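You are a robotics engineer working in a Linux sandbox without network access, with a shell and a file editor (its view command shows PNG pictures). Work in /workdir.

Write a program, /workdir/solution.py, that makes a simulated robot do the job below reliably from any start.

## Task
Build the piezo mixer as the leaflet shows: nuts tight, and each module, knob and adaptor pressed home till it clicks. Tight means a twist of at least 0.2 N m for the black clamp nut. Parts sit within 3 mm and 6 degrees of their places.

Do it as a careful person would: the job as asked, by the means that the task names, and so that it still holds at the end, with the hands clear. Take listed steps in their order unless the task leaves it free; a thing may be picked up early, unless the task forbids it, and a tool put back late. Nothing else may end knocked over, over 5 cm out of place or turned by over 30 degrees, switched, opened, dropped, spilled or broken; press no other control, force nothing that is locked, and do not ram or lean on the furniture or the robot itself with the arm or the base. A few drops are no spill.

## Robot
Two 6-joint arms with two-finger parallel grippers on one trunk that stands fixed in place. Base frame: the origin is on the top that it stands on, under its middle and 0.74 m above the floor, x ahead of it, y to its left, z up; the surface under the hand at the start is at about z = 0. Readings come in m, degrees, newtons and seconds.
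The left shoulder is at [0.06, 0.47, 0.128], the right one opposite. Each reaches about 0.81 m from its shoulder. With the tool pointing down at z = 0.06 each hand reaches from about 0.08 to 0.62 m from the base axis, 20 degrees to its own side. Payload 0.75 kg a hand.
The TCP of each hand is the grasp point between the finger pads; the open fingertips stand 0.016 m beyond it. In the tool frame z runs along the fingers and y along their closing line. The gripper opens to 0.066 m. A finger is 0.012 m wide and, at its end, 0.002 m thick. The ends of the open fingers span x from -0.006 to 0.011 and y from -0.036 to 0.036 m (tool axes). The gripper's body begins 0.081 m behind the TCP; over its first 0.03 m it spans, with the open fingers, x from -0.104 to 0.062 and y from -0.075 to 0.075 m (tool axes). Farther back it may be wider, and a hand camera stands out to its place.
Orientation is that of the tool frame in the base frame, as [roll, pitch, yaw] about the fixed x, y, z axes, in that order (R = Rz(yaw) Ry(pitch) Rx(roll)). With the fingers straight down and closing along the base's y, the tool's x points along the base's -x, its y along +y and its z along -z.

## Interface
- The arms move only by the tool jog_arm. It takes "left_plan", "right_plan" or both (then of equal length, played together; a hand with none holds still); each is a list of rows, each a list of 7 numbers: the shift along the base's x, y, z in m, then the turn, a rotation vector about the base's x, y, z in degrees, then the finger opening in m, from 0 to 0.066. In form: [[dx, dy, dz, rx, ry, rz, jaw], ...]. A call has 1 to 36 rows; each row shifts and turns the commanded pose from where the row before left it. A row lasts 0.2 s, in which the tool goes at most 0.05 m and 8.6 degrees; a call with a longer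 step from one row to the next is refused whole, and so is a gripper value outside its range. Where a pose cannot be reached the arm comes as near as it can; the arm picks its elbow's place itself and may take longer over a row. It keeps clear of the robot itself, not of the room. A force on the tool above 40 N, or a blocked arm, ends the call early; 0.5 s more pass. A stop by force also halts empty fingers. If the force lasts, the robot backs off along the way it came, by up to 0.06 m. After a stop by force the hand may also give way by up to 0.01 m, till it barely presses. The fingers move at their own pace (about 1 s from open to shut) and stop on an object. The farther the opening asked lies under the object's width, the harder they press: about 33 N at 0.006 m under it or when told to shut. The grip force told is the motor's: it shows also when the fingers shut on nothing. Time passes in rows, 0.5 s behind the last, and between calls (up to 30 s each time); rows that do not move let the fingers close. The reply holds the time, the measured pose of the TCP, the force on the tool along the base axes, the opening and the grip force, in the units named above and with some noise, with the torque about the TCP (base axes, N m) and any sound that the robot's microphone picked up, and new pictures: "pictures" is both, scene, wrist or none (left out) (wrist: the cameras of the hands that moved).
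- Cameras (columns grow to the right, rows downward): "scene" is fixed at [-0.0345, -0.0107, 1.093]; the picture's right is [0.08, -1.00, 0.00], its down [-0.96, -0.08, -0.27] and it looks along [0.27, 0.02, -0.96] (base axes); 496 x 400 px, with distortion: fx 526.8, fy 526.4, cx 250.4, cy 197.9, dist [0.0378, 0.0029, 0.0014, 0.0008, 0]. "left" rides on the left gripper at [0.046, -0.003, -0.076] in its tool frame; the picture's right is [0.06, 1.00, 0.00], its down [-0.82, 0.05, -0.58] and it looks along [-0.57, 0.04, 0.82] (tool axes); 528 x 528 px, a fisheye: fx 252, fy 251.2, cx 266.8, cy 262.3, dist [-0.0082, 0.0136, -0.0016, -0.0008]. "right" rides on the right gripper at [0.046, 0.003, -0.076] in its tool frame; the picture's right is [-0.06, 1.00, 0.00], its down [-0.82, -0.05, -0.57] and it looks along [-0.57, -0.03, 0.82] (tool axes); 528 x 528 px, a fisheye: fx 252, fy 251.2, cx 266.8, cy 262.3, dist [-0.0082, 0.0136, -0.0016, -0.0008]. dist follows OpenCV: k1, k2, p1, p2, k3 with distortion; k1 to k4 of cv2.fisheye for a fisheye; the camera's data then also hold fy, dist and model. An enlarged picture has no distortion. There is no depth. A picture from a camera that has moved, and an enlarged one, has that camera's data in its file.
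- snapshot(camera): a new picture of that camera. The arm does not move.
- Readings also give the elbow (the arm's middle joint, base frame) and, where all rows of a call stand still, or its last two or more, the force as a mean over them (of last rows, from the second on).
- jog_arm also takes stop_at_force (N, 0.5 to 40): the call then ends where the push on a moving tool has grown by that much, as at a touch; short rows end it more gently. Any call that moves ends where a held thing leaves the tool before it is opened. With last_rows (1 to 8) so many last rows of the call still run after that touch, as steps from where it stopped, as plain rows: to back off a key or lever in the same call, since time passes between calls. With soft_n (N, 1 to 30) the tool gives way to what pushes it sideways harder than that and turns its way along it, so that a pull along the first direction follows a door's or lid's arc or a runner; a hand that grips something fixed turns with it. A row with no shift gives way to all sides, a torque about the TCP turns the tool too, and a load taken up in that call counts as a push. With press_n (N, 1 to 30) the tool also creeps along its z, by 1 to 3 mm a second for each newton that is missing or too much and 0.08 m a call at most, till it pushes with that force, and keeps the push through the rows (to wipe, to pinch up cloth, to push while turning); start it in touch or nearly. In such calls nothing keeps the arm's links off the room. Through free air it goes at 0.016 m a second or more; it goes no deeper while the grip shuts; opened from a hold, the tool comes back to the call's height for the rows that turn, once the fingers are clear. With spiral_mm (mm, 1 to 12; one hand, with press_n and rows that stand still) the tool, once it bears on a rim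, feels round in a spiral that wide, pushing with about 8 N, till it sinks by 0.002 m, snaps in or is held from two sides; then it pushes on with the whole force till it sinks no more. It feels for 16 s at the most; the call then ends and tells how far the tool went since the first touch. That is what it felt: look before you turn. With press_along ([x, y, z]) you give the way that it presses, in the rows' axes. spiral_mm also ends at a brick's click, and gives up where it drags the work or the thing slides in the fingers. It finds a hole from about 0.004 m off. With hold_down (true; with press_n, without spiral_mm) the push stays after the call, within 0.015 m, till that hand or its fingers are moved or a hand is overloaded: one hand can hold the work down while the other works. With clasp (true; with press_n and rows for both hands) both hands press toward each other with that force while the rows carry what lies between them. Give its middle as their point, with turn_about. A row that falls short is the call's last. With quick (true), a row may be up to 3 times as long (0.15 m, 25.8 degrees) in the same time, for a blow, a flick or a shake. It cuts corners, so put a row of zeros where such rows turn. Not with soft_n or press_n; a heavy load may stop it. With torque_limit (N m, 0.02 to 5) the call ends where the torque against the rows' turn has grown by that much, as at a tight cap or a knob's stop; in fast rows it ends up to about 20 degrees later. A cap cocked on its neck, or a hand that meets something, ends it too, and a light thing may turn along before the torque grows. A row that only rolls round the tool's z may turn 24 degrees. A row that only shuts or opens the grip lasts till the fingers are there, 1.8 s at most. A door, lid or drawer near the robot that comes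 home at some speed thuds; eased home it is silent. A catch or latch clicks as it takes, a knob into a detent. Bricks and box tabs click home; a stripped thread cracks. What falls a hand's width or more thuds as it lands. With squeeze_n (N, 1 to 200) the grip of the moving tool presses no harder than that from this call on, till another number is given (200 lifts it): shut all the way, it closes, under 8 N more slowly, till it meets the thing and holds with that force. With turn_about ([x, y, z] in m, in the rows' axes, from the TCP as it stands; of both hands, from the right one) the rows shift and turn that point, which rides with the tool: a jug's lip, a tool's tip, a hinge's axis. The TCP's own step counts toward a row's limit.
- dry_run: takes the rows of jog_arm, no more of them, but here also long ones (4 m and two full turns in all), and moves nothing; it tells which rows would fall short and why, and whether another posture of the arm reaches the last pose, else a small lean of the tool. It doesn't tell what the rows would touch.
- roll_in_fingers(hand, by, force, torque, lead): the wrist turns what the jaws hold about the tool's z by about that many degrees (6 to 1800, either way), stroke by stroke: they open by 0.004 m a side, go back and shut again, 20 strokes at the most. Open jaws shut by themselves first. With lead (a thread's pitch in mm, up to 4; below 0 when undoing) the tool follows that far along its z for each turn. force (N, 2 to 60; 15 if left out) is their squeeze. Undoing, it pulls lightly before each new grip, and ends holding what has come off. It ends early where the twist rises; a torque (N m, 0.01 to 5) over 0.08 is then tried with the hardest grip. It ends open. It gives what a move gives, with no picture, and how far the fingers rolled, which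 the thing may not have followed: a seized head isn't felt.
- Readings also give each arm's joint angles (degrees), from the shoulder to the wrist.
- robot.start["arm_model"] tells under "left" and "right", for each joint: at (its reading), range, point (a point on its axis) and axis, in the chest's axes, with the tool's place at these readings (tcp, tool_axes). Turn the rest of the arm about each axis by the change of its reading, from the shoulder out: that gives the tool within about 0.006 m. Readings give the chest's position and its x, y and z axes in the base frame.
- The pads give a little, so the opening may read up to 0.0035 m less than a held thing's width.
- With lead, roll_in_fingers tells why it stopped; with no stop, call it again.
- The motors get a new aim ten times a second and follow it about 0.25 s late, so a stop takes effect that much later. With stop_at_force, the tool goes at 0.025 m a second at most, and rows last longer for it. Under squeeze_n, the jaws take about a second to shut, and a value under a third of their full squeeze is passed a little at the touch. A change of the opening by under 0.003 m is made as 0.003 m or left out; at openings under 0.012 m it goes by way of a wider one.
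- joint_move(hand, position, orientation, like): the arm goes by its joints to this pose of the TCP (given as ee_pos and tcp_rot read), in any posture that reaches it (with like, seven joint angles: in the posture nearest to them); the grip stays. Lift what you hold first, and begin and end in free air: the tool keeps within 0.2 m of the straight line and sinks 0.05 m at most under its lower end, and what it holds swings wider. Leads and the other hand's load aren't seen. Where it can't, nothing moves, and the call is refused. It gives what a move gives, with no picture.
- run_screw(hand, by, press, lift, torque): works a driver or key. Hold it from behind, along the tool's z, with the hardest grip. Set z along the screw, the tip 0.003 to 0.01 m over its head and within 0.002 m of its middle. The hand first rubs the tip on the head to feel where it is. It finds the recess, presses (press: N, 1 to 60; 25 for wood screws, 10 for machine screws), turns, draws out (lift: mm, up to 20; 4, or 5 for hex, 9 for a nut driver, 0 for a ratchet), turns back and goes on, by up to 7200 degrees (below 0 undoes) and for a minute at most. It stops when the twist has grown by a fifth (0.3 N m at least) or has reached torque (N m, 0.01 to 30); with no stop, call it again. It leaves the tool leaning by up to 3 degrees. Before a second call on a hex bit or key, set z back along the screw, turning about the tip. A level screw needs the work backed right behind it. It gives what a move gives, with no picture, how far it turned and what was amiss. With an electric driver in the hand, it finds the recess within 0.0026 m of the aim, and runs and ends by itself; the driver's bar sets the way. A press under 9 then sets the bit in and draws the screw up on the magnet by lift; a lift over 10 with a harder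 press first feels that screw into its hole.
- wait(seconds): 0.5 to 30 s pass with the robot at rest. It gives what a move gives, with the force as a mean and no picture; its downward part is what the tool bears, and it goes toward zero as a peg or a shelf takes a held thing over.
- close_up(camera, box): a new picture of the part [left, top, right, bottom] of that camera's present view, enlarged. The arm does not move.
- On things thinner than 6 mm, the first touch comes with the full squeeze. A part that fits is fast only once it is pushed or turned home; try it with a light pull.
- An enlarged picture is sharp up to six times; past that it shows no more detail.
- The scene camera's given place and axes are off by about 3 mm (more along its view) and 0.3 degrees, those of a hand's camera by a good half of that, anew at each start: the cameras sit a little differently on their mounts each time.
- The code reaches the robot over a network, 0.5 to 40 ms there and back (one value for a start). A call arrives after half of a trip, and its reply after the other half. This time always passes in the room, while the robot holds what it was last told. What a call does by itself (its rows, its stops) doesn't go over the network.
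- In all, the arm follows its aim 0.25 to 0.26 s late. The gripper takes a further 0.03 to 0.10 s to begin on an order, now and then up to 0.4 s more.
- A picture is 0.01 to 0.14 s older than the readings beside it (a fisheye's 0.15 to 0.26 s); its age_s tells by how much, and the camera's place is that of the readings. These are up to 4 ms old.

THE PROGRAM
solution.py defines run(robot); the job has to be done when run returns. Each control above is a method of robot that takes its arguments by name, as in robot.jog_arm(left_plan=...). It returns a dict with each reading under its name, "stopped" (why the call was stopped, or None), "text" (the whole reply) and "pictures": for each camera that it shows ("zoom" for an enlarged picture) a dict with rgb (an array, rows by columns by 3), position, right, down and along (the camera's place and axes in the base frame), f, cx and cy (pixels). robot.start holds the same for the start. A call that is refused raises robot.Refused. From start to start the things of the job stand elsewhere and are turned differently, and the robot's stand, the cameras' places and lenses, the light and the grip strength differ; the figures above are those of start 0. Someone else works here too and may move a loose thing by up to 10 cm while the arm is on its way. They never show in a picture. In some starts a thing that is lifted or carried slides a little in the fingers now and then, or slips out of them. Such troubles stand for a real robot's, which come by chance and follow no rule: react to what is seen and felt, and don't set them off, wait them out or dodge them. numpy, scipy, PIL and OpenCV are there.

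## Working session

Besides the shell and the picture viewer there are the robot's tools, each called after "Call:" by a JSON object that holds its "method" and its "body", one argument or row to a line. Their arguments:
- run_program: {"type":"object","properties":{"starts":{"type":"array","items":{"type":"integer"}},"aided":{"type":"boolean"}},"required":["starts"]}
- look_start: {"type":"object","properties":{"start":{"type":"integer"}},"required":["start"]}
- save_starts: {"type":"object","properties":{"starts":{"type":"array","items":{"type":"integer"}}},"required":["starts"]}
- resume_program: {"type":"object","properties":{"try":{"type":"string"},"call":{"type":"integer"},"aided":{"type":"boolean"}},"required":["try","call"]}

Start 0 reads:
t: 0.0
left_ee_pos: [0.314, 0.1636, 0.266]
left_tcp_rot: [179.5, -0.5, 179.9]
left_force: [-0.6, 0.2, 0.1]
left_torque: [-0.02, 0.0, -0.01]
left_finger_gap: 0.066
left_grip_force: 0.1
left_joint angles: [50.3, 8.8, 0.0, 71.6, 0.1, 100.4, 50.2]
left_elbow: [0.1269, 0.3889, 0.415]
right_ee_pos: [0.3452, -0.0807, 0.2322]
right_tcp_rot: [-179.4, -0.4, 180.0]
right_force: [-0.5, -0.6, 0.4]
right_torque: [0.03, 0.01, -0.02]
right_finger_gap: 0.066
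right_grip_force: 0.0
right_joint angles: [53.8, 27.8, 0.0, 49.3, 0.0, 103.6, 53.7]
right_elbow: [0.1741, -0.315, 0.366]
chest position: [-0.0001, -0.0001, 0.1279]
chest axes: [[1.0, 0.0, 0.0], [0.0, 1.0, 0.0], [0.0, 0.0, 1.0]]
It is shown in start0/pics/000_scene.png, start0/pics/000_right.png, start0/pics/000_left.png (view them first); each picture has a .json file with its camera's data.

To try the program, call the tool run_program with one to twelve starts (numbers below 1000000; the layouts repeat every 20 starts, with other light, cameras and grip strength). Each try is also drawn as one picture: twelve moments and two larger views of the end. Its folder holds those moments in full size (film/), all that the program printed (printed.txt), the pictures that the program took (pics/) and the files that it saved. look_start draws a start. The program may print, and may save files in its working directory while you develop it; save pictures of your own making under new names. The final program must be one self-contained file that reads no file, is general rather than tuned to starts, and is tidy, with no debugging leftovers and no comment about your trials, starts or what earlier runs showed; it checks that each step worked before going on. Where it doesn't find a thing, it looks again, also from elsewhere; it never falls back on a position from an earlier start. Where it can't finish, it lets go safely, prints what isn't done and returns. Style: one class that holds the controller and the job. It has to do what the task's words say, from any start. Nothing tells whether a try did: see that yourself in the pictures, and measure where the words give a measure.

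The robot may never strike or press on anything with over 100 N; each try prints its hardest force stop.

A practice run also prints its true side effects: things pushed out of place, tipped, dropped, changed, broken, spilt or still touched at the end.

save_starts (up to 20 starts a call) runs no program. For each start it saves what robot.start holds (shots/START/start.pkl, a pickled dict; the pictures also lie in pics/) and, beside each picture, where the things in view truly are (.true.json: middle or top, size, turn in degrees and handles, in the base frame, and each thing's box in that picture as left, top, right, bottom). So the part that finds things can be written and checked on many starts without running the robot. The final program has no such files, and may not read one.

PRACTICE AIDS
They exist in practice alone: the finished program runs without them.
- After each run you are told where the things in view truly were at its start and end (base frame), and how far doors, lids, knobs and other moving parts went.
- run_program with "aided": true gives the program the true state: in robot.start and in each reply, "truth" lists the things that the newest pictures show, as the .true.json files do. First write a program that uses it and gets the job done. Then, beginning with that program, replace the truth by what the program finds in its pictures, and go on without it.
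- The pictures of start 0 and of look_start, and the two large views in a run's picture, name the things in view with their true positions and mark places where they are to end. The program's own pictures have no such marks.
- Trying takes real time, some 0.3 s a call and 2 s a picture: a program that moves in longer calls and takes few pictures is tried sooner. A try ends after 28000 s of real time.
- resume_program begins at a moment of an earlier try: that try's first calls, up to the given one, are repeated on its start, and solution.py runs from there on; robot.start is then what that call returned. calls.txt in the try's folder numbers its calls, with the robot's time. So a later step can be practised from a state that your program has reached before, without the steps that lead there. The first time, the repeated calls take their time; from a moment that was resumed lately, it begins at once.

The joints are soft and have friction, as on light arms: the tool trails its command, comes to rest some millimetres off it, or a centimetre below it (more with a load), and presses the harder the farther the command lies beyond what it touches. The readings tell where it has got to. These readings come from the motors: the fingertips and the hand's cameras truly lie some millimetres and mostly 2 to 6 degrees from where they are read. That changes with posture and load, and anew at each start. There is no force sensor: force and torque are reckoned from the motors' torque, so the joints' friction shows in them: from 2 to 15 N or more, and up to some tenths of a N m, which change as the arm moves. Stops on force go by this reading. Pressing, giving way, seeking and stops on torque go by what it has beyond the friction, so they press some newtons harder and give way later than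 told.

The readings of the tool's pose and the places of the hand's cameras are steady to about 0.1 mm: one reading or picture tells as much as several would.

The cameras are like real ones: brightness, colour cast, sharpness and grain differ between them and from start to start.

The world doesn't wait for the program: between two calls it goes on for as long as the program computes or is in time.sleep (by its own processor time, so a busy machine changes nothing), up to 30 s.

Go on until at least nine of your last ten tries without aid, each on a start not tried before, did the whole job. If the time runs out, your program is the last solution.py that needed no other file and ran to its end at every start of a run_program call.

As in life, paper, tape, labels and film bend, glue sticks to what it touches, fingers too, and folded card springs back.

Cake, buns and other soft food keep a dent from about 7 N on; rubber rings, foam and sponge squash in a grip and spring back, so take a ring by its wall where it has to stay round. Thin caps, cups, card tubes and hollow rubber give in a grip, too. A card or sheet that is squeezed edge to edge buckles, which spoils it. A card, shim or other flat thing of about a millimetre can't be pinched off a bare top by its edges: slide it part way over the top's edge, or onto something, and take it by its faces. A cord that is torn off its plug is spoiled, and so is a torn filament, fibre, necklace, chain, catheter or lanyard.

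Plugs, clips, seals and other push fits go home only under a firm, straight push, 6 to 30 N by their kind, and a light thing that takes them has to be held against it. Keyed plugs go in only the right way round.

```bash
cd /workdir; ls -laR . | head -50; cat start0/pics/*.json; nproc; free -g; python3 -c "import cv2, scipy, numpy; print(cv2.__version__, scipy.__version__, numpy.__version__)"; pip list 2>/dev/null
```

```text
.:
total 16
drwxr-xr-x  4 agent agent 4096 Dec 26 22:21 .
drwxr-xr-x 22 root  root  4096 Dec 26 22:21 ..
drwxr-xr-x  2 agent agent 4096 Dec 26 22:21 pics
drwxr-xr-x  3 agent agent 4096 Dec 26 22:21 start0

./pics:
total 8
drwxr-xr-x 2 agent agent 4096 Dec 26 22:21 .
drwxr-xr-x 4 agent agent 4096 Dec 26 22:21 ..

./start0:
total 12
drwxr-xr-x 3 agent agent 4096 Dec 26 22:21 .
drwxr-xr-x 4 agent agent 4096 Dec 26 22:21 ..
drwxr-xr-x 2 agent agent 4096 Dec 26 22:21 pics

./start0/pics:
total 1116
drwxr-xr-x 2 agent agent   4096 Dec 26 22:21 .
drwxr-xr-x 3 agent agent   4096 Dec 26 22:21 ..
-rw-r--r-- 1 agent agent    275 Jan  1  1970 000_left.json
-rw-r--r-- 1 agent agent 397725 Jan  1  1970 000_left.png
-rw-r--r-- 1 agent agent    279 Jan  1  1970 000_right.json
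-rw-r--r-- 1 agent agent 384412 Jan  1  1970 000_right.png
-rw-r--r-- 1 agent agent    274 Jan  1  1970 000_scene.json
-rw-r--r-- 1 agent agent 334570 Jan  1  1970 000_scene.png
{"position": [0.2682, 0.1604, 0.342], "right": [-0.0591, 0.9982, 0.0099], "down": [0.8213, 0.0429, 0.5688], "along": [0.5674, 0.0418, -0.8224], "f": 252.0, "cx": 266.8, "cy": 262.3, "fy": 251.2, "dist": [-0.0082, 0.0136, -0.0016, -0.0008], "model": "fisheye", "age_s": 0.224}{"position": [0.2999, -0.0778, 0.3093], "right": [0.0588, 0.9982, -0.0113], "down": [0.8207, -0.0418, 0.5698], "along": [0.5683, -0.0428, -0.8217], "f": 252.0, "cx": 266.8, "cy": 262.3, "fy": 251.2, "dist": [-0.0082, 0.0136, -0.0016, -0.0008], "model": "fisheye", "age_s": 0.214}{"position": [-0.0345, -0.0107, 1.093], "right": [0.0804, -0.9968, 0.0], "down": [-0.9609, -0.0775, -0.2659], "along": [0.265, 0.0214, -0.964], "f": 526.8, "cx": 250.4, "cy": 197.9, "fy": 526.4, "dist": [0.0378, 0.0029, 0.0014, 0.0008, 0], "model": "radial", "age_s": 0.068}2
               total        used        free      shared  buff/cache   available
Mem:               3           0           3           0           0           3
Swap:              0           0           0
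4.12.0 1.16.1 2.3.5
```

View /workdir/start0/pics/000_scene.png

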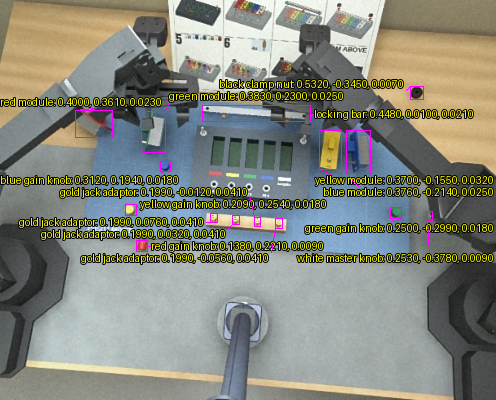

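View /workdir/start0/pics/000_right.png

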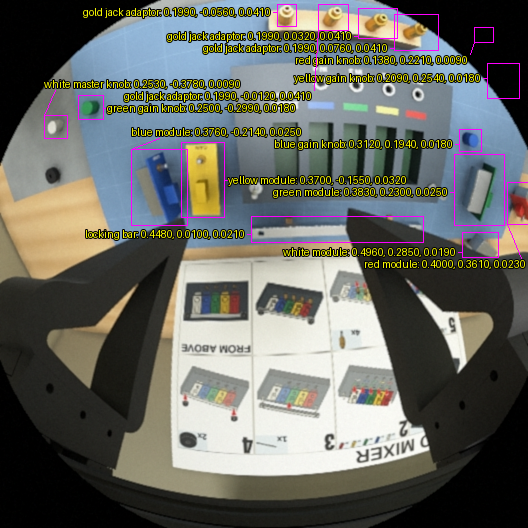

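View /workdir/start0/pics/000_left.png

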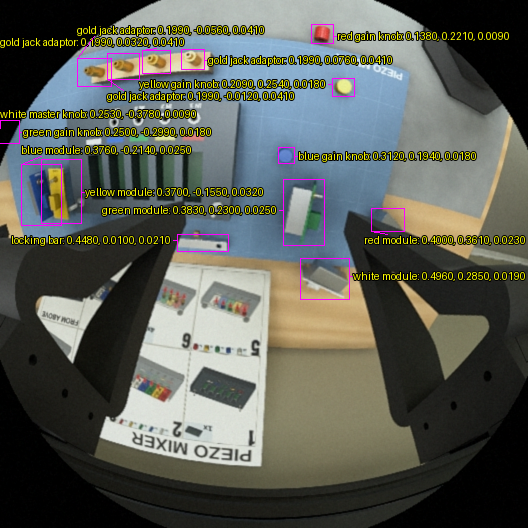

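Call:
{"method": "save_starts", "body": {
  "starts": [0,1,2,3,4,5,6,7,8,9,10,11,12,13,14,15,16,17,18,19]
}}

```text
shots/0: start.pkl, pics/000_scene.true.json, pics/000_right.true.json, pics/000_left.true.json
shots/1: start.pkl, pics/000_scene.true.json, pics/000_right.true.json, pics/000_left.true.json
shots/2: start.pkl, pics/000_scene.true.json, pics/000_right.true.json, pics/000_left.true.json
shots/3: start.pkl, pics/000_scene.true.json, pics/000_right.true.json, pics/000_left.true.json
shots/4: start.pkl, pics/000_scene.true.json, pics/000_right.true.json, pics/000_left.true.json
shots/5: start.pkl, pics/000_scene.true.json, pics/000_right.true.json, pics/000_left.true.json
shots/6: start.pkl, pics/000_scene.true.json, pics/000_right.true.json, pics/000_left.true.json
shots/7: start.pkl, pics/000_scene.true.json, pics/000_right.true.json, pics/000_left.true.json
shots/8: start.pkl, pics/000_scene.true.json, pics/000_right.true.json, pics/000_left.true.json
shots/9: start.pkl, pics/000_scene.true.json, pics/000_right.true.json, pics/000_left.true.json
shots/10: start.pkl, pics/000_scene.true.json, pics/000_right.true.json, pics/000_left.true.json
shots/11: start.pkl, pics/000_scene.true.json, pics/000_right.true.json, pics/000_left.true.json
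shots/12: start.pkl, pics/000_scene.true.json, pics/000_right.true.json, pics/000_left.true.json
shots/13: start.pkl, pics/000_scene.true.json, pics/000_right.true.json, pics/000_left.true.json
shots/14: start.pkl, pics/000_scene.true.json, pics/000_right.true.json, pics/000_left.true.json
shots/15: start.pkl, pics/000_scene.true.json, pics/000_right.true.json, pics/000_left.true.json
shots/16: start.pkl, pics/000_scene.true.json, pics/000_right.true.json, pics/000_left.true.json
shots/17: start.pkl, pics/000_scene.true.json, pics/000_right.true.json, pics/000_left.true.json
shots/18: start.pkl, pics/000_scene.true.json, pics/000_right.true.json, pics/000_left.true.json
shots/19: start.pkl, pics/000_scene.true.json, pics/000_right.true.json, pics/000_left.true.json
```

Call:
{"method": "look_start", "body": {
  "start": 1
}}

```text
t: 0.0
left_ee_pos: [0.3733, 0.3251, 0.2621]
left_tcp_rot: [179.7, -0.3, 179.9]
left_force: [0.3, -0.3, 0.8]
left_torque: [0.01, 0.01, 0.0]
left_finger_gap: 0.066
left_grip_force: 0.1
left_joint angles: [24.9, -2.1, 0.0, 86.1, -0.1, 96.5, 24.8]
left_elbow: [0.104, 0.45, 0.43]
right_ee_pos: [0.3522, -0.0433, 0.2313]
right_tcp_rot: [-179.3, -0.4, 180.0]
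right_force: [1.0, 0.5, 1.1]
right_torque: [-0.03, 0.0, 0.04]
right_finger_gap: 0.066
right_grip_force: 0.1
right_joint angles: [55.6, 42.0, 0.0, 24.4, 0.0, 114.4, 55.5]
right_elbow: [0.198, -0.268, 0.3111]
chest position: [0.0, -0.0001, 0.1279]
chest axes: [[1.0, 0.0, 0.0], [0.0, 1.0, 0.0], [0.0, 0.0, 1.0]]
pictures: runs/002_start1/pics/000_scene.png, runs/002_start1/pics/000_right.png, runs/002_start1/pics/000_left.png
```

```bash
cd /workdir; ls -R shots/0 runs; cat shots/0/pics/000_scene.true.json; echo; python3 -c "
import pickle
s=pickle.load(open('shots/0/start.pkl','rb'))
for k,v in s.items():
    if k=='pictures':
        for c,p in v.items(): print(c,{a:(b if a!='rgb' else b.shape) for a,b in p.items()})
    else: print(k,v)
"
```

```text
runs:
002_start1

runs/002_start1:
pics

runs/002_start1/pics:
000_left.json
000_left.png
000_right.json
000_right.png
000_scene.json
000_scene.png

shots/0:
pics
start.pkl

shots/0/pics:
000_left.json
000_left.png
000_left.true.json
000_right.json
000_right.png
000_right.true.json
000_scene.json
000_scene.png
000_scene.true.json
{"time_s": 0.0, "things": [{"name": "locking bar", "centre": [0.448, 0.01, 0.021], "size": [0.236, 0.014, 0.012], "yaw": -90.0, "tilt": 0, "foot_top_z": [0.015, 0.027], "box": [202, 105, 310, 121]}, {"name": "red module", "centre": [0.4, 0.361, 0.023], "size": [0.034, 0.085, 0.045], "yaw": 120.0, "tilt": 72, "foot_top_z": [-0.007, 0.053], "box": [75, 110, 112, 137]}, {"name": "yellow module", "centre": [0.37, -0.155, 0.032], "size": [0.034, 0.085, 0.045], "yaw": -94.0, "tilt": 0, "foot_top_z": [0.009, 0.054], "box": [319, 130, 341, 169]}, {"name": "green module", "centre": [0.383, 0.23, 0.025], "size": [0.034, 0.085, 0.045], "yaw": -93.0, "tilt": 78, "foot_top_z": [0.004, 0.046], "box": [141, 111,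 165, 152]}, {"name": "blue module", "centre": [0.376, -0.214, 0.025], "size": [0.034, 0.085, 0.045], "yaw": -83.0, "tilt": 78, "foot_top_z": [0.004, 0.046], "box": [346, 130, 370, 173]}, {"name": "white module", "centre": [0.496, 0.285, 0.019], "size": [0.034, 0.085, 0.045], "yaw": 0.0, "tilt": 95, "foot_top_z": [-0.001, 0.04]}, {"name": "red gain knob", "centre": [0.138, 0.221, 0.009], "size": [0.019, 0.019, 0.018], "yaw": -92.0, "tilt": 90, "foot_top_z": [-0.004, 0.023], "box": [136, 240, 147, 251]}, {"name": "yellow gain knob", "centre": [0.209, 0.254, 0.018], "size": [0.019, 0.019, 0.018], "yaw": 142.0, "tilt": 0, "foot_top_z": [0.009, 0.027], "box": [125, 204, 136, 215]}, {"name": "green gain knob", "centre": [0.25, -0.299, 0.018], "size": [0.019, 0.019, 0.018], "yaw": 130.0, "tilt": 0, "foot_top_z": [0.009, 0.027], "box": [390, 207, 401, 218]}, {"name": "blue gain knob", "centre": [0.312, 0.194, 0.018], "size": [0.019, 0.019, 0.018], "yaw": -51.0, "tilt": 0, "foot_top_z": [0.009, 0.027], "box": [160, 161, 170, 171]}, {"name": "white master knob", "centre": [0.253, -0.378, 0.009], "size": [0.019, 0.019, 0.018], "yaw": -55.0, "tilt": 0, "foot_top_z": [0.0, 0.018], "box": [427, 211, 432, 220]}, {"name": "gold jack adaptor", "centre": [0.199, 0.076, 0.041], "size": [0.014, 0.014, 0.06], "yaw": -88.0, "tilt": 0, "foot_top_z": [0.011, 0.071], "box": [210, 213, 217, 222]}, {"name": "gold jack adaptor", "centre": [0.199, 0.032, 0.041], "size": [0.014, 0.014, 0.06], "yaw": -89.0, "tilt": 0, "foot_top_z": [0.011, 0.071], "box": [232, 215, 239, 224]}, {"name": "gold jack adaptor", "centre": [0.199, -0.012, 0.041], "size": [0.014, 0.014, 0.06], "yaw": -91.0, "tilt": 0, "foot_top_z": [0.011, 0.071], "box": [254, 217, 260, 226]}, {"name": "gold jack adaptor", "centre": [0.199,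 -0.056, 0.041], "size": [0.014, 0.014, 0.06], "yaw": -91.0, "tilt": 0, "foot_top_z": [0.011, 0.071], "box": [275, 218, 282, 228]}, {"name": "black clamp nut", "centre": [0.532, -0.345, 0.007], "size": [0.026, 0.026, 0.014], "yaw": 4.0, "tilt": 0, "foot_top_z": [0.0, 0.014], "box": [410, 86, 423, 99]}]}
stopped None
text t: 0.0
left_ee_pos: [0.314, 0.1636, 0.266]
left_tcp_rot: [179.5, -0.5, 179.9]
left_force: [-0.6, 0.2, 0.1]
left_torque: [-0.02, 0.0, -0.01]
left_finger_gap: 0.066
left_grip_force: 0.1
left_joint angles: [50.3, 8.8, 0.0, 71.6, 0.1, 100.4, 50.2]
left_elbow: [0.1269, 0.3889, 0.415]
right_ee_pos: [0.3452, -0.0807, 0.2322]
right_tcp_rot: [-179.4, -0.4, 180.0]
right_force: [-0.5, -0.6, 0.4]
right_torque: [0.03, 0.01, -0.02]
right_finger_gap: 0.066
right_grip_force: 0.0
right_joint angles: [53.8, 27.8, 0.0, 49.3, 0.0, 103.6, 53.7]
right_elbow: [0.1741, -0.315, 0.366]
chest position: [-0.0001, -0.0001, 0.1279]
chest axes: [[1.0, 0.0, 0.0], [0.0, 1.0, 0.0], [0.0, 0.0, 1.0]]
t 0.0
left_ee_pos [0.314, 0.1636, 0.266]
left_tcp_rot [179.5, -0.5, 179.9]
left_force [-0.6, 0.2, 0.1]
left_torque [-0.02, 0.0, -0.01]
left_finger_gap 0.066
left_grip_force 0.1
left_joint angles [50.3, 8.8, 0.0, 71.6, 0.1, 100.4, 50.2]
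left_elbow [0.1269, 0.3889, 0.415]
right_ee_pos [0.3452, -0.0807, 0.2322]
right_tcp_rot [-179.4, -0.4, 180.0]
right_force [-0.5, -0.6, 0.4]
right_torque [0.03, 0.01, -0.02]
right_finger_gap 0.066
right_grip_force 0.0
right_joint angles [53.8, 27.8, 0.0, 49.3, 0.0, 103.6, 53.7]
right_elbow [0.1741, -0.315, 0.366]
chest position [-0.0001, -0.0001, 0.1279]
chest axes [[1.0, 0.0, 0.0], [0.0, 1.0, 0.0], [0.0, 0.0, 1.0]]
scene {'position': array([-0.0345, -0.0107,  1.093 ]), 'right': array([ 0.0804, -0.9968,  0.    ]), 'down': array([-0.9609, -0.0775, -0.2659]), 'along': array([ 0.265 ,  0.0214, -0.964 ]), 'f': 526.8, 'cx': 250.4, 'cy': 197.9, 'fy': 526.4, 'dist': array([0.0378, 0.0029, 0.0014, 0.0008, 0.    ]), 'model': 'radial', 'age_s': 0.068, 'rgb': (400, 496, 3)}
right {'position': array([ 0.2999, -0.0778,  0.3093]), 'right': array([ 0.0588,  0.9982, -0.0113]), 'down': array([ 0.8207, -0.0418,  0.5698]), 'along': array([ 0.5683, -0.0428, -0.8217]), 'f': 252.0, 'cx': 266.8, 'cy': 262.3, 'fy': 251.2, 'dist': array([-0.0082,  0.0136, -0.0016, -0.0008]), 'model': 'fisheye', 'age_s': 0.214, 'rgb': (528, 528, 3)}
left {'position': array([0.2682, 0.1604, 0.342 ]), 'right': array([-0.0591,  0.9982,  0.0099]), 'down': array([0.8213, 0.0429, 0.5688]), 'along': array([ 0.5674,  0.0418, -0.8224]), 'f': 252.0, 'cx': 266.8, 'cy': 262.3, 'fy': 251.2, 'dist': array([-0.0082,  0.0136, -0.0016, -0.0008]), 'model': 'fisheye', 'age_s': 0.224, 'rgb': (528, 528, 3)}
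arm_model {'left': {'at': [50.32, 8.8, 0.0, 71.55, 0.07, 100.38, 50.23], 'range': [[-175.0, 175.0], [-104.0, 70.0], [0.0, 0.0], [2.0, 178.0], [-175.0, 175.0], [-105.0, 126.0], [-175.0, 175.0]], 'point': [[0.06, 0.47, -0.048], [0.06, 0.47, 0.0], [0.06, 0.47, 0.0], [0.1269, 0.3894, 0.2874], [0.2528, 0.2376, 0.3209], [0.3157, 0.1617, 0.3376], [0.3148, 0.1627, 0.2329]], 'axis': [[0.0, 0.0, -1.0], [0.7696, 0.6385, 0.0], [0.0, 0.0, 0.0], [0.7696, 0.6385, 0.0], [-0.6295, 0.7588, -0.1675], [0.7698, 0.6383, -0.0013], [0.0091, -0.009, 0.9999]], 'slides': [False, False, False, False, False, False, False], 'tcp': [0.314, 0.1636, 0.1379], 'tool_axes': [[-1.0, 0.001, 0.0084], [0.0011, 1.0, 0.009], [-0.0083, 0.009, -0.9999]]}, 'right': {'at': [53.77, 27.84, 0.0, 49.33, -0.01, 103.62, 53.7], 'range': [[-175.0, 175.0], [-104.0, 70.0], [0.0, 0.0], [2.0, 178.0], [-175.0, 175.0], [-105.0, 126.0], [-175.0, 175.0]], 'point': [[0.06, -0.47, -0.048], [0.06, -0.47, 0.0], [0.06, -0.47, 0.0], [0.1739, -0.3145, 0.2375], [0.2892, -0.1572, 0.2819], [0.3468, -0.0786, 0.3041], [0.3459, -0.0797, 0.1994]], 'axis': [[0.0, 0.0, 1.0], [-0.8067, 0.591, 0.0], [0.0, 0.0, 0.0], [-0.8067, 0.591, 0.0], [0.5762, 0.7865, 0.2221], [-0.8067, 0.591, -0.0002], [-0.008, -0.0112, -0.9999]], 'slides': [False, False, False, False, False, False, False], 'tcp': [0.3453, -0.0808, 0.1044], 'tool_axes': [[-1.0, -0.0004, 0.0072], [-0.0005, 0.9999, -0.0112], [-0.0072, -0.0112, -0.9999]]}}
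```

View /workdir/runs/002_start1/pics/000_scene.png

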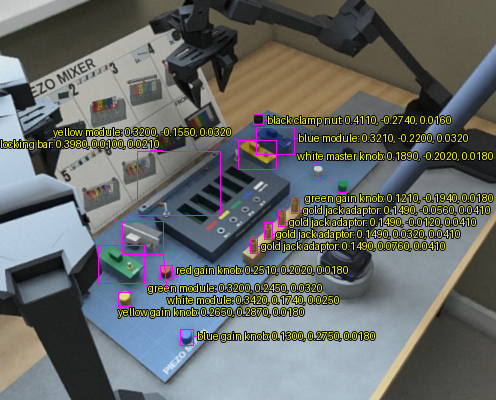

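```bash
cd /workdir; mkdir -p tmp; cat > tmp/mont.py <<'E'
import pickle, numpy as np, cv2, json
ims=[]
for i in range(20):
    s=pickle.load(open(f'shots/{i}/start.pkl','rb'))
    p=s['pictures']['scene']
    print(i,p['position'],p['along'],p['f'],p['rgb'].shape,p['model'], s['left_ee_pos'],s['right_ee_pos'], s['pictures']['left']['f'], s['pictures']['left']['rgb'].shape, s['chest position'])
    im=cv2.resize(p['rgb'],(496,400)).copy()
    cv2.putText(im,str(i),(5,25),0,0.9,(255,0,0),2)
    ims.append(im)
for k in range(2):
    sub=ims[k*12:(k+1)*12]
    while len(sub)%4: sub.append(np.zeros_like(ims[0]))
    m=np.vstack([np.hstack(sub[j:j+4]) for j in range(0,len(sub),4)])
    cv2.imwrite(f'tmp/scenes{k}.png',m[...,::-1])
E
python3 tmp/mont.py
```

```text
0 [-0.0345 -0.0107  1.093 ] [ 0.265   0.0214 -0.964 ] 526.8 (400, 496, 3) radial [0.314, 0.1636, 0.266] [0.3452, -0.0807, 0.2322] 252.0 (528, 528, 3) [-0.0001, -0.0001, 0.1279]
1 [-0.2489  0.573   0.789 ] [ 0.4501 -0.5605 -0.6952] 532.1 (400, 496, 3) radial [0.3733, 0.3251, 0.2621] [0.3522, -0.0433, 0.2313] 252.0 (528, 528, 3) [0.0, -0.0001, 0.1279]
2 [ 0.026  -0.0681  1.1239] [ 0.2039  0.0239 -0.9787] 518.8 (400, 496, 3) radial [0.3281, 0.1352, 0.2327] [0.3365, -0.1079, 0.2326] 252.0 (528, 528, 3) [0.0001, -0.0002, 0.128]
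3 [-0.1616  0.3919  0.8309] [ 0.4791 -0.4074 -0.7775] 488.3 (400, 496, 3) radial [0.2925, 0.1999, 0.2758] [0.3418, -0.0918, 0.2323] 252.0 (528, 528, 3) [-0.0001, -0.0001, 0.1279]
4 [0.027  0.0783 1.0776] [ 0.2055 -0.0435 -0.9777] 453.5 (400, 496, 3) radial [0.3977, 0.2789, 0.2337] [0.3414, -0.0943, 0.232] 252.0 (528, 528, 3) [-0.0, 0.0001, 0.128]
5 [-0.3267  0.5262  0.6845] [ 0.627 -0.511 -0.588] 525.8 (400, 496, 3) radial [0.3074, 0.1771, 0.2896] [0.2874, -0.0419, 0.2788] 252.0 (528, 528, 3) [0.0002, -0.0001, 0.128]
6 [0.0776 0.0441 1.1081] [ 0.1953  0.0109 -0.9807] 487.6 (400, 496, 3) radial [0.2996, 0.19, 0.2743] [0.3455, -0.0782, 0.2325] 252.0 (528, 528, 3) [-0.0001, 0.0, 0.128]
7 [0.0978 0.0055 1.1057] [ 0.2068  0.0511 -0.977 ] 436.5 (400, 496, 3) radial [0.3236, 0.2657, 0.2587] [0.2887, -0.0342, 0.275] 252.0 (528, 528, 3) [-0.0001, -0.0001, 0.128]
8 [-0.0693  0.0571  1.1096] [ 0.293  -0.0417 -0.9552] 516.7 (400, 496, 3) radial [0.3017, 0.1867, 0.2794] [0.2814, -0.0704, 0.2581] 252.0 (528, 528, 3) [0.0, -0.0001, 0.1279]
9 [-0.0113  0.0652  1.0991] [ 0.2153 -0.0232 -0.9763] 463.3 (400, 496, 3) radial [0.288, 0.2066, 0.3158] [0.3462, -0.0744, 0.2315] 252.0 (528, 528, 3) [0.0001, -0.0002, 0.1282]
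10 [-0.3575  0.5749  0.7487] [ 0.5678 -0.5279 -0.6315] 532.1 (400, 496, 3) radial [0.3521, 0.2263, 0.2333] [0.3485, -0.0624, 0.2312] 252.0 (528, 528, 3) [-0.0002, -0.0, 0.128]
11 [-0.3118  0.5082  0.7573] [ 0.6296 -0.4572 -0.6281] 532.1 (400, 496, 3) radial [0.2923, 0.2006, 0.3052] [0.3363, -0.1099, 0.2334] 252.0 (528, 528, 3) [0.0001, 0.0001, 0.1279]
12 [-0.1369  0.1504  1.4051] [ 0.2992 -0.0958 -0.9494] 532.1 (400, 496, 3) radial [0.3499, 0.2297, 0.2339] [0.343, -0.0897, 0.255] 252.0 (528, 528, 3) [-0.0, 0.0001, 0.1282]
13 [-0.0713 -0.0838  1.0868] [ 0.3252  0.0322 -0.9451] 501.9 (400, 496, 3) radial [0.3232, 0.1453, 0.2331] [0.3379, -0.1079, 0.2328] 252.0 (528, 528, 3) [0.0, 0.0001, 0.1279]
14 [-0.0176  0.2725  1.0475] [ 0.2901 -0.1835 -0.9393] 483.2 (400, 496, 3) radial [0.3095, 0.1729, 0.2331] [0.3397, -0.0998, 0.2321] 252.0 (528, 528, 3) [0.0001, -0.0001, 0.1282]
15 [-0.425   0.8666  1.0164] [ 0.4779 -0.5828 -0.6573] 532.1 (400, 496, 3) radial [0.3771, 0.3543, 0.2696] [0.2886, -0.0289, 0.2318] 252.0 (528, 528, 3) [0.0, -0.0, 0.128]
16 [-0.0403 -0.2253  1.0654] [ 0.2936  0.2647 -0.9186] 462.7 (400, 496, 3) radial [0.3352, 0.2506, 0.2341] [0.3521, -0.0434, 0.2312] 252.0 (528, 528, 3) [-0.0001, -0.0001, 0.1279]
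17 [ 0.0592 -0.0946  1.1056] [ 0.2175  0.1075 -0.9701] 465.5 (400, 496, 3) radial [0.2919, 0.2012, 0.2679] [0.2882, -0.0341, 0.2656] 252.0 (528, 528, 3) [-0.0, 0.0002, 0.1279]
18 [-0.0699  0.1497  1.4147] [ 0.2173 -0.0997 -0.971 ] 532.1 (400, 496, 3) radial [0.2928, 0.2002, 0.2742] [0.342, -0.0923, 0.2324] 252.0 (528, 528, 3) [-0.0001, -0.0001, 0.128]
19 [-0.3757  0.5473  0.6656] [ 0.6277 -0.5374 -0.5632] 532.1 (400, 496, 3) radial [0.3736, 0.2563, 0.2333] [0.3517, -0.0417, 0.2315] 252.0 (528, 528, 3) [-0.0002, -0.0, 0.1279]
```

View /workdir/tmp/scenes0.png

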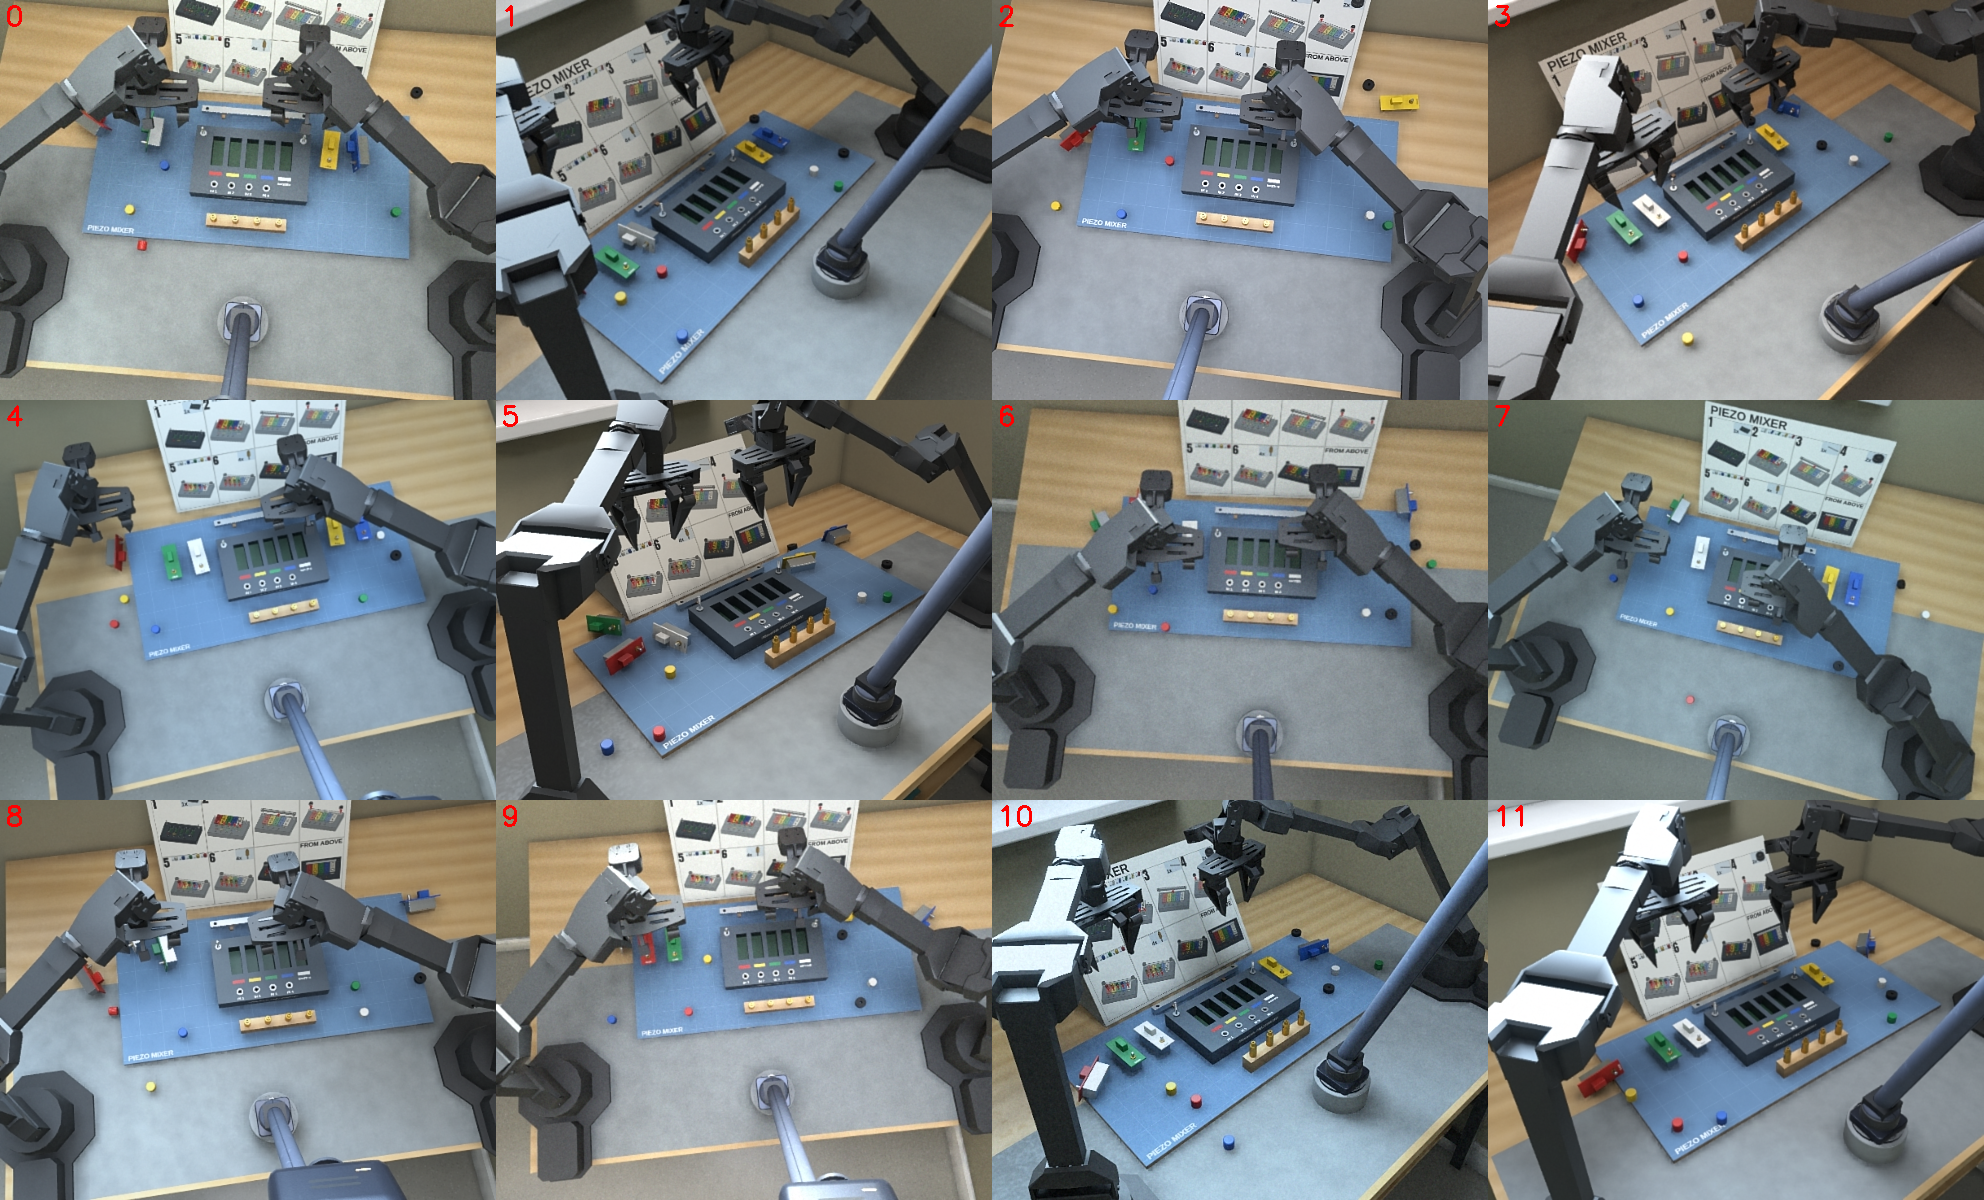

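View /workdir/tmp/scenes1.png

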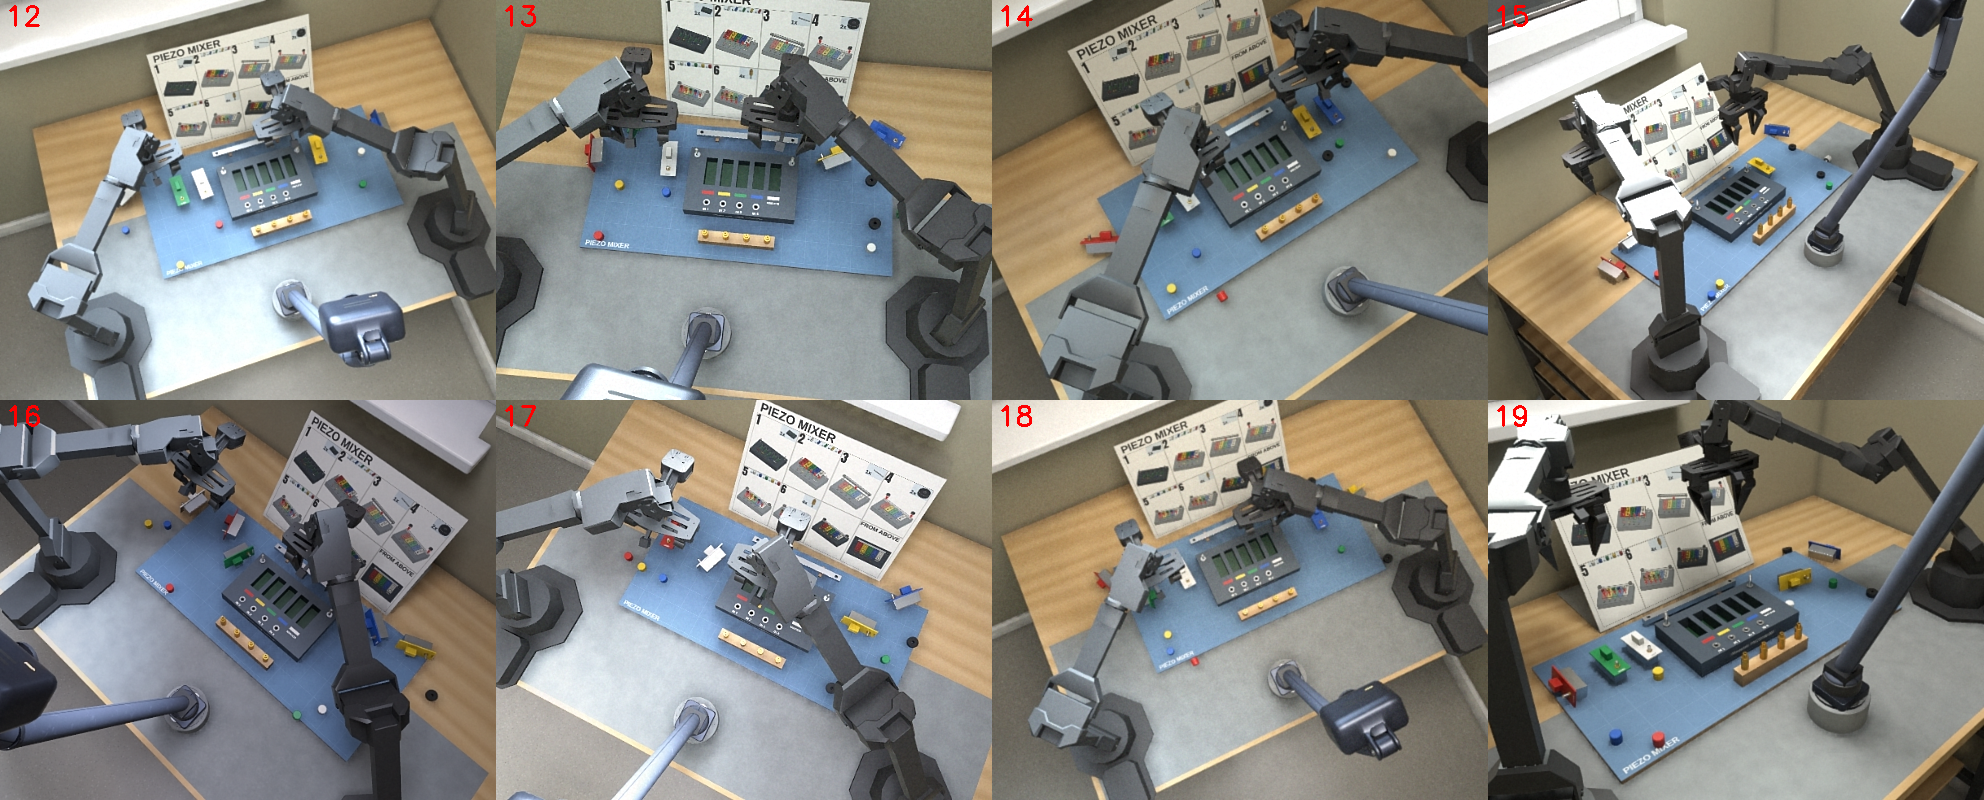

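```bash
cd /workdir; cat > tmp/tr.py <<'E'
import json
import collections
D=collections.defaultdict(list)
for i in range(20):
    T={}
    for c in ['scene','left','right']:
        for t in json.load(open(f'shots/{i}/pics/000_{c}.true.json'))['things']:
            T[(t['name'],tuple(t['centre']))]=t
    for k,t in T.items():
        D[t['name']].append((i,t))
for n in sorted(D):
    print(n,D[n][0][1]['size'],set(k for i,t in D[n] for k in t))
    L=D[n]
    if 'adaptor' in n: L=[x for x in L if x[1]['centre'][1]>0.06]
    print('  '+'; '.join(f"{i}:({int(t['centre'][0]*1000)},{int(t['centre'][1]*1000)},{int(t['centre'][2]*1000)}) y{int(t['yaw'])} t{t['tilt']}" for i,t in L))
E
python3 tmp/tr.py
```

```text
black clamp nut [0.026, 0.026, 0.014] {'name', 'tilt', 'foot_top_z', 'box', 'yaw', 'size', 'centre'}
  0:(532,-345,7) y4 t0; 1:(411,-274,16) y110 t0; 2:(555,-305,7) y-86 t0; 3:(510,-217,16) y-16 t0; 4:(427,-344,16) y58 t0; 5:(484,-289,9) y-47 t19; 6:(444,-340,9) y-75 t18; 7:(468,-338,11) y-82 t41; 8:(357,-389,9) y-152 t19; 9:(359,-216,16) y42 t0; 10:(408,-325,16) y78 t0; 11:(500,-322,7) y127 t0; 12:(405,-303,16) y25 t0; 13:(368,-330,16) y-178 t0; 14:(414,-308,16) y87 t0; 15:(317,-314,16) y-69 t0; 16:(398,-384,7) y-113 t0; 17:(382,-371,16) y-124 t0; 18:(471,-307,16) y-63 t0; 19:(435,-315,9) y-42 t18
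blue gain knob [0.019, 0.019, 0.018] {'name', 'tilt', 'foot_top_z', 'box', 'yaw', 'size', 'centre'}
  0:(312,194,18) y-51 t0; 1:(130,275,18) y21 t0; 2:(189,204,18) y-179 t0; 3:(274,259,18) y125 t0; 4:(221,262,18) y10 t0; 5:(223,356,9) y110 t0; 6:(300,256,18) y29 t0; 7:(307,385,9) y-22 t0; 8:(205,166,18) y160 t0; 9:(207,356,9) y169 t0; 10:(50,225,9) y110 t0; 11:(174,192,18) y-18 t0; 12:(314,364,9) y-179 t0; 13:(295,128,18) y-97 t0; 14:(241,224,18) y-49 t0; 15:(122,298,18) y72 t0; 16:(306,387,9) y-115 t0; 17:(259,230,18) y23 t0; 18:(193,245,18) y-178 t0; 19:(174,318,18) y-73 t0
blue module [0.034, 0.085, 0.045] {'name', 'tilt', 'foot_top_z', 'box', 'yaw', 'size', 'centre'}
  0:(376,-214,25) y-83 t78; 1:(321,-220,32) y-90 t0; 2:(420,-217,25) y35 t78; 3:(491,-313,25) y-67 t78; 4:(371,-270,32) y-90 t0; 5:(448,-407,21) y-147 t78; 6:(541,-316,23) y55 t79; 7:(421,-220,32) y-90 t0; 8:(442,-413,21) y-169 t66; 9:(377,-416,16) y42 t78; 10:(322,-291,25) y-13 t78; 11:(415,-417,16) y38 t78; 12:(396,-403,16) y-92 t78; 13:(489,-363,21) y-29 t57; 14:(371,-220,32) y-90 t0; 15:(415,-364,16) y-63 t78; 16:(438,-192,25) y-37 t78; 17:(473,-312,25) y-133 t78; 18:(371,-270,32) y-90 t0; 19:(366,-373,16) y110 t78
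gold jack adaptor [0.014, 0.014, 0.06] {'name', 'tilt', 'foot_top_z', 'box', 'yaw', 'size', 'centre'}
  0:(199,76,41) y-88 t0; 1:(149,76,41) y-88 t0; 6:(249,76,41) y-88 t0; 7:(249,76,41) y-88 t0; 10:(149,76,41) y-88 t0; 14:(199,76,41) y-88 t0; 15:(149,76,41) y-88 t0; 16:(199,76,41) y-88 t0; 19:(149,76,41) y-88 t0
green gain knob [0.019, 0.019, 0.018] {'name', 'tilt', 'foot_top_z', 'box', 'yaw', 'size', 'centre'}
  0:(250,-299,18) y130 t0; 1:(121,-194,18) y-93 t0; 2:(232,-366,18) y-14 t0; 3:(260,-438,9) y114 t0; 4:(192,-232,18) y-42 t0; 5:(191,-290,18) y-150 t0; 6:(400,-378,9) y14 t0; 7:(328,-145,18) y-71 t0; 8:(258,-224,18) y74 t0; 9:(260,-422,9) y-134 t0; 10:(186,-374,9) y71 t0; 11:(181,-247,18) y26 t0; 12:(240,-291,18) y-120 t0; 13:(298,-400,9) y-175 t90; 14:(288,-195,18) y-70 t0; 15:(123,-224,18) y35 t0; 16:(156,-189,18) y50 t0; 17:(316,-329,18) y-173 t0; 18:(255,-291,18) y96 t0; 19:(252,-276,18) y-112 t0
green module [0.034, 0.085, 0.045] {'name', 'tilt', 'foot_top_z', 'box', 'yaw', 'size', 'centre'}
  0:(383,230,25) y-93 t78; 1:(320,245,32) y-88 t0; 2:(370,195,32) y-88 t0; 3:(420,195,32) y-88 t0; 4:(370,195,32) y-88 t0; 5:(485,223,23) y-32 t73; 6:(443,387,16) y-58 t78; 7:(523,271,25) y-103 t78; 8:(396,190,25) y-79 t78; 9:(370,195,32) y-88 t0; 10:(320,245,32) y-88 t0; 11:(370,195,32) y-88 t0; 12:(370,195,32) y-88 t0; 13:(465,226,25) y76 t78; 14:(370,245,32) y-88 t0; 15:(371,167,25) y-90 t78; 16:(359,178,25) y72 t78; 17:(401,346,16) y-127 t78; 18:(362,241,25) y83 t78; 19:(320,245,32) y-88 t0
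locking bar [0.236, 0.014, 0.012] {'name', 'tilt', 'foot_top_z', 'box', 'yaw', 'size', 'centre'}
  0:(448,10,21) y-90 t0; 1:(398,10,21) y-90 t0; 2:(448,-40,21) y-90 t0; 3:(498,-40,21) y-90 t0; 4:(448,-40,21) y-90 t0; 5:(448,-40,21) y-90 t0; 6:(498,10,21) y-90 t0; 7:(498,10,21) y-90 t0; 8:(448,-40,21) y-90 t0; 9:(448,-40,21) y-90 t0; 10:(398,10,21) y-90 t0; 11:(448,-40,21) y-90 t0; 12:(448,-40,21) y-90 t0; 13:(448,-40,21) y-90 t0; 14:(448,10,21) y-90 t0; 15:(398,10,21) y-90 t0; 16:(448,10,21) y-90 t0; 17:(448,-40,21) y-90 t0; 18:(448,-40,21) y-90 t0; 19:(398,10,21) y-90 t0
red gain knob [0.019, 0.019, 0.018] {'name', 'tilt', 'foot_top_z', 'box', 'yaw', 'size', 'centre'}
  0:(138,221,9) y-92 t90; 1:(251,202,18) y-157 t0; 2:(319,119,18) y-34 t0; 3:(298,141,18) y58 t0; 4:(255,356,9) y178 t0; 5:(187,284,18) y-80 t0; 6:(217,220,18) y61 t0; 7:(58,112,9) y-84 t0; 8:(278,314,9) y175 t90; 9:(206,174,18) y-174 t0; 10:(148,214,18) y74 t0; 11:(206,261,18) y-23 t0; 12:(250,119,18) y-176 t0; 13:(181,259,18) y-62 t0; 14:(133,225,9) y91 t90; 15:(265,333,18) y-139 t0; 16:(180,244,18) y100 t0; 17:(272,337,9) y104 t0; 18:(142,198,9) y-88 t90; 19:(127,271,18) y171 t0
red module [0.034, 0.085, 0.045] {'name', 'tilt', 'foot_top_z', 'box', 'yaw', 'size', 'centre'}
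  0:(400,361,23) y120 t72; 1:(365,334,25) y104 t78; 2:(356,331,20) y72 t75; 3:(461,283,25) y43 t78; 4:(427,324,16) y80 t78; 5:(379,239,25) y12 t78; 6:(491,307,25) y-91 t78; 7:(470,401,16) y98 t78; 8:(358,358,16) y116 t78; 9:(370,260,32) y-86 t0; 10:(312,323,25) y-143 t78; 11:(381,323,22) y37 t78; 12:(416,340,16) y-149 t78; 13:(374,305,23) y65 t98; 14:(372,384,21) y152 t57; 15:(366,387,16) y95 t78; 16:(416,252,25) y-70 t78; 17:(370,260,32) y-86 t0; 18:(438,327,18) y108 t101; 19:(323,328,25) y-89 t78
white master knob [0.019, 0.019, 0.018] {'name', 'tilt', 'foot_top_z', 'box', 'yaw', 'size', 'centre'}
  0:(253,-378,9) y-55 t0; 1:(189,-202,18) y99 t0; 2:(249,-326,18) y81 t0; 3:(257,-308,18) y118 t0; 4:(335,-313,18) y120 t0; 5:(225,-247,18) y-31 t0; 6:(275,-226,18) y-79 t0; 7:(404,-411,9) y-154 t0; 8:(195,-230,18) y85 t0; 9:(232,-269,18) y-166 t0; 10:(234,-270,18) y-114 t0; 11:(277,-321,18) y31 t0; 12:(332,-322,18) y4 t0; 13:(211,-331,18) y50 t0; 14:(202,-280,18) y-129 t0; 15:(202,-343,9) y-179 t90; 16:(203,-222,18) y76 t0; 17:(271,-350,18) y127 t0; 18:(277,-418,9) y-37 t0; 19:(252,-138,18) y-85 t0
white module [0.034, 0.085, 0.045] {'name', 'tilt', 'foot_top_z', 'box', 'yaw', 'size', 'centre'}
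  0:(496,285,19) y0 t95; 1:(342,174,25) y-80 t78; 2:(463,266,25) y118 t78; 3:(420,130,32) y-86 t0; 4:(370,130,32) y-86 t0; 5:(367,144,25) y-73 t78; 6:(420,180,32) y-86 t0; 7:(420,180,32) y-86 t0; 8:(449,263,25) y-67 t78; 9:(413,331,16) y-74 t78; 10:(320,180,32) y-86 t0; 11:(370,130,32) y-86 t0; 12:(370,130,32) y-86 t0; 13:(370,130,32) y-86 t0; 14:(370,180,32) y-86 t0; 15:(397,294,25) y175 t78; 16:(401,383,16) y-95 t78; 17:(356,150,25) y-110 t78; 18:(370,130,32) y-86 t0; 19:(320,180,32) y-86 t0
yellow gain knob [0.019, 0.019, 0.018] {'name', 'tilt', 'foot_top_z', 'box', 'yaw', 'size', 'centre'}
  0:(209,254,18) y142 t0; 1:(265,287,18) y91 t0; 2:(192,349,9) y-40 t0; 3:(161,232,9) y-79 t0; 4:(310,324,9) y-54 t0; 5:(293,195,18) y92 t0; 6:(250,341,18) y-91 t0; 7:(256,217,18) y136 t0; 8:(100,245,9) y-44 t0; 9:(330,118,18) y-134 t0; 10:(201,229,18) y-77 t0; 11:(312,295,18) y138 t0; 12:(175,247,18) y-125 t0; 13:(302,235,18) y-125 t0; 14:(203,307,18) y-100 t0; 15:(129,260,18) y-145 t0; 16:(274,426,9) y84 t0; 17:(261,290,18) y-29 t0; 18:(236,234,18) y152 t0; 19:(253,189,18) y-164 t0
yellow module [0.034, 0.085, 0.045] {'name', 'tilt', 'foot_top_z', 'box', 'yaw', 'size', 'centre'}
  0:(370,-155,32) y-94 t0; 1:(320,-155,32) y-94 t0; 2:(512,-373,23) y9 t0; 3:(421,-205,32) y-94 t0; 4:(370,-205,32) y-94 t0; 5:(407,-237,25) y161 t78; 6:(434,-225,25) y171 t78; 7:(421,-155,32) y-94 t0; 8:(401,-252,25) y-145 t78; 9:(414,-243,25) y-3 t78; 10:(321,-155,32) y-94 t0; 11:(371,-205,32) y-94 t0; 12:(370,-205,32) y-94 t0; 13:(414,-244,25) y-153 t78; 14:(370,-155,32) y-94 t0; 15:(321,-155,32) y-94 t0; 16:(460,-293,25) y21 t78; 17:(363,-243,25) y-1 t78; 18:(383,-392,23) y-130 t76; 19:(313,-214,25) y-12 t78
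```

```bash
cd /workdir; cat > solution.py <<'E'
import numpy as np, cv2, time
def run(robot):
    r=robot.jog_arm(left_plan=[[-0.01,0.02,0.01,0,0,0,0.066]]*4, right_plan=[[0.0,-0.045,0.01,0,0,0,0.066]]*4, pictures='both')
    print(r['text'])
    def cu(cam,box,name):
        t=time.time()
        r=robot.close_up(camera=cam,box=box)
        p=r['pictures']['zoom']
        print(name,{a:(b if a!='rgb' else b.shape) for a,b in p.items()}, time.time()-t)
        cv2.imwrite(name+'.png',p['rgb'][...,::-1])
        return r
    r=cu('scene',[210,0,310,80],'a0')
    print(r['text'])
    cu('scene',[310,15,410,95],'a1')
    cu('scene',[200,55,300,135],'a2')
    cu('scene',[295,70,395,150],'a3')
    cu('scene',[210,125,340,230],'a4')
    cu('scene',[320,150,400,214],'a5')
    cu('left',[0,200,300,500],'a6')
    r=robot.snapshot(camera='left')
    print(r['text'], r.keys())
E
```

```text
(no output)
```

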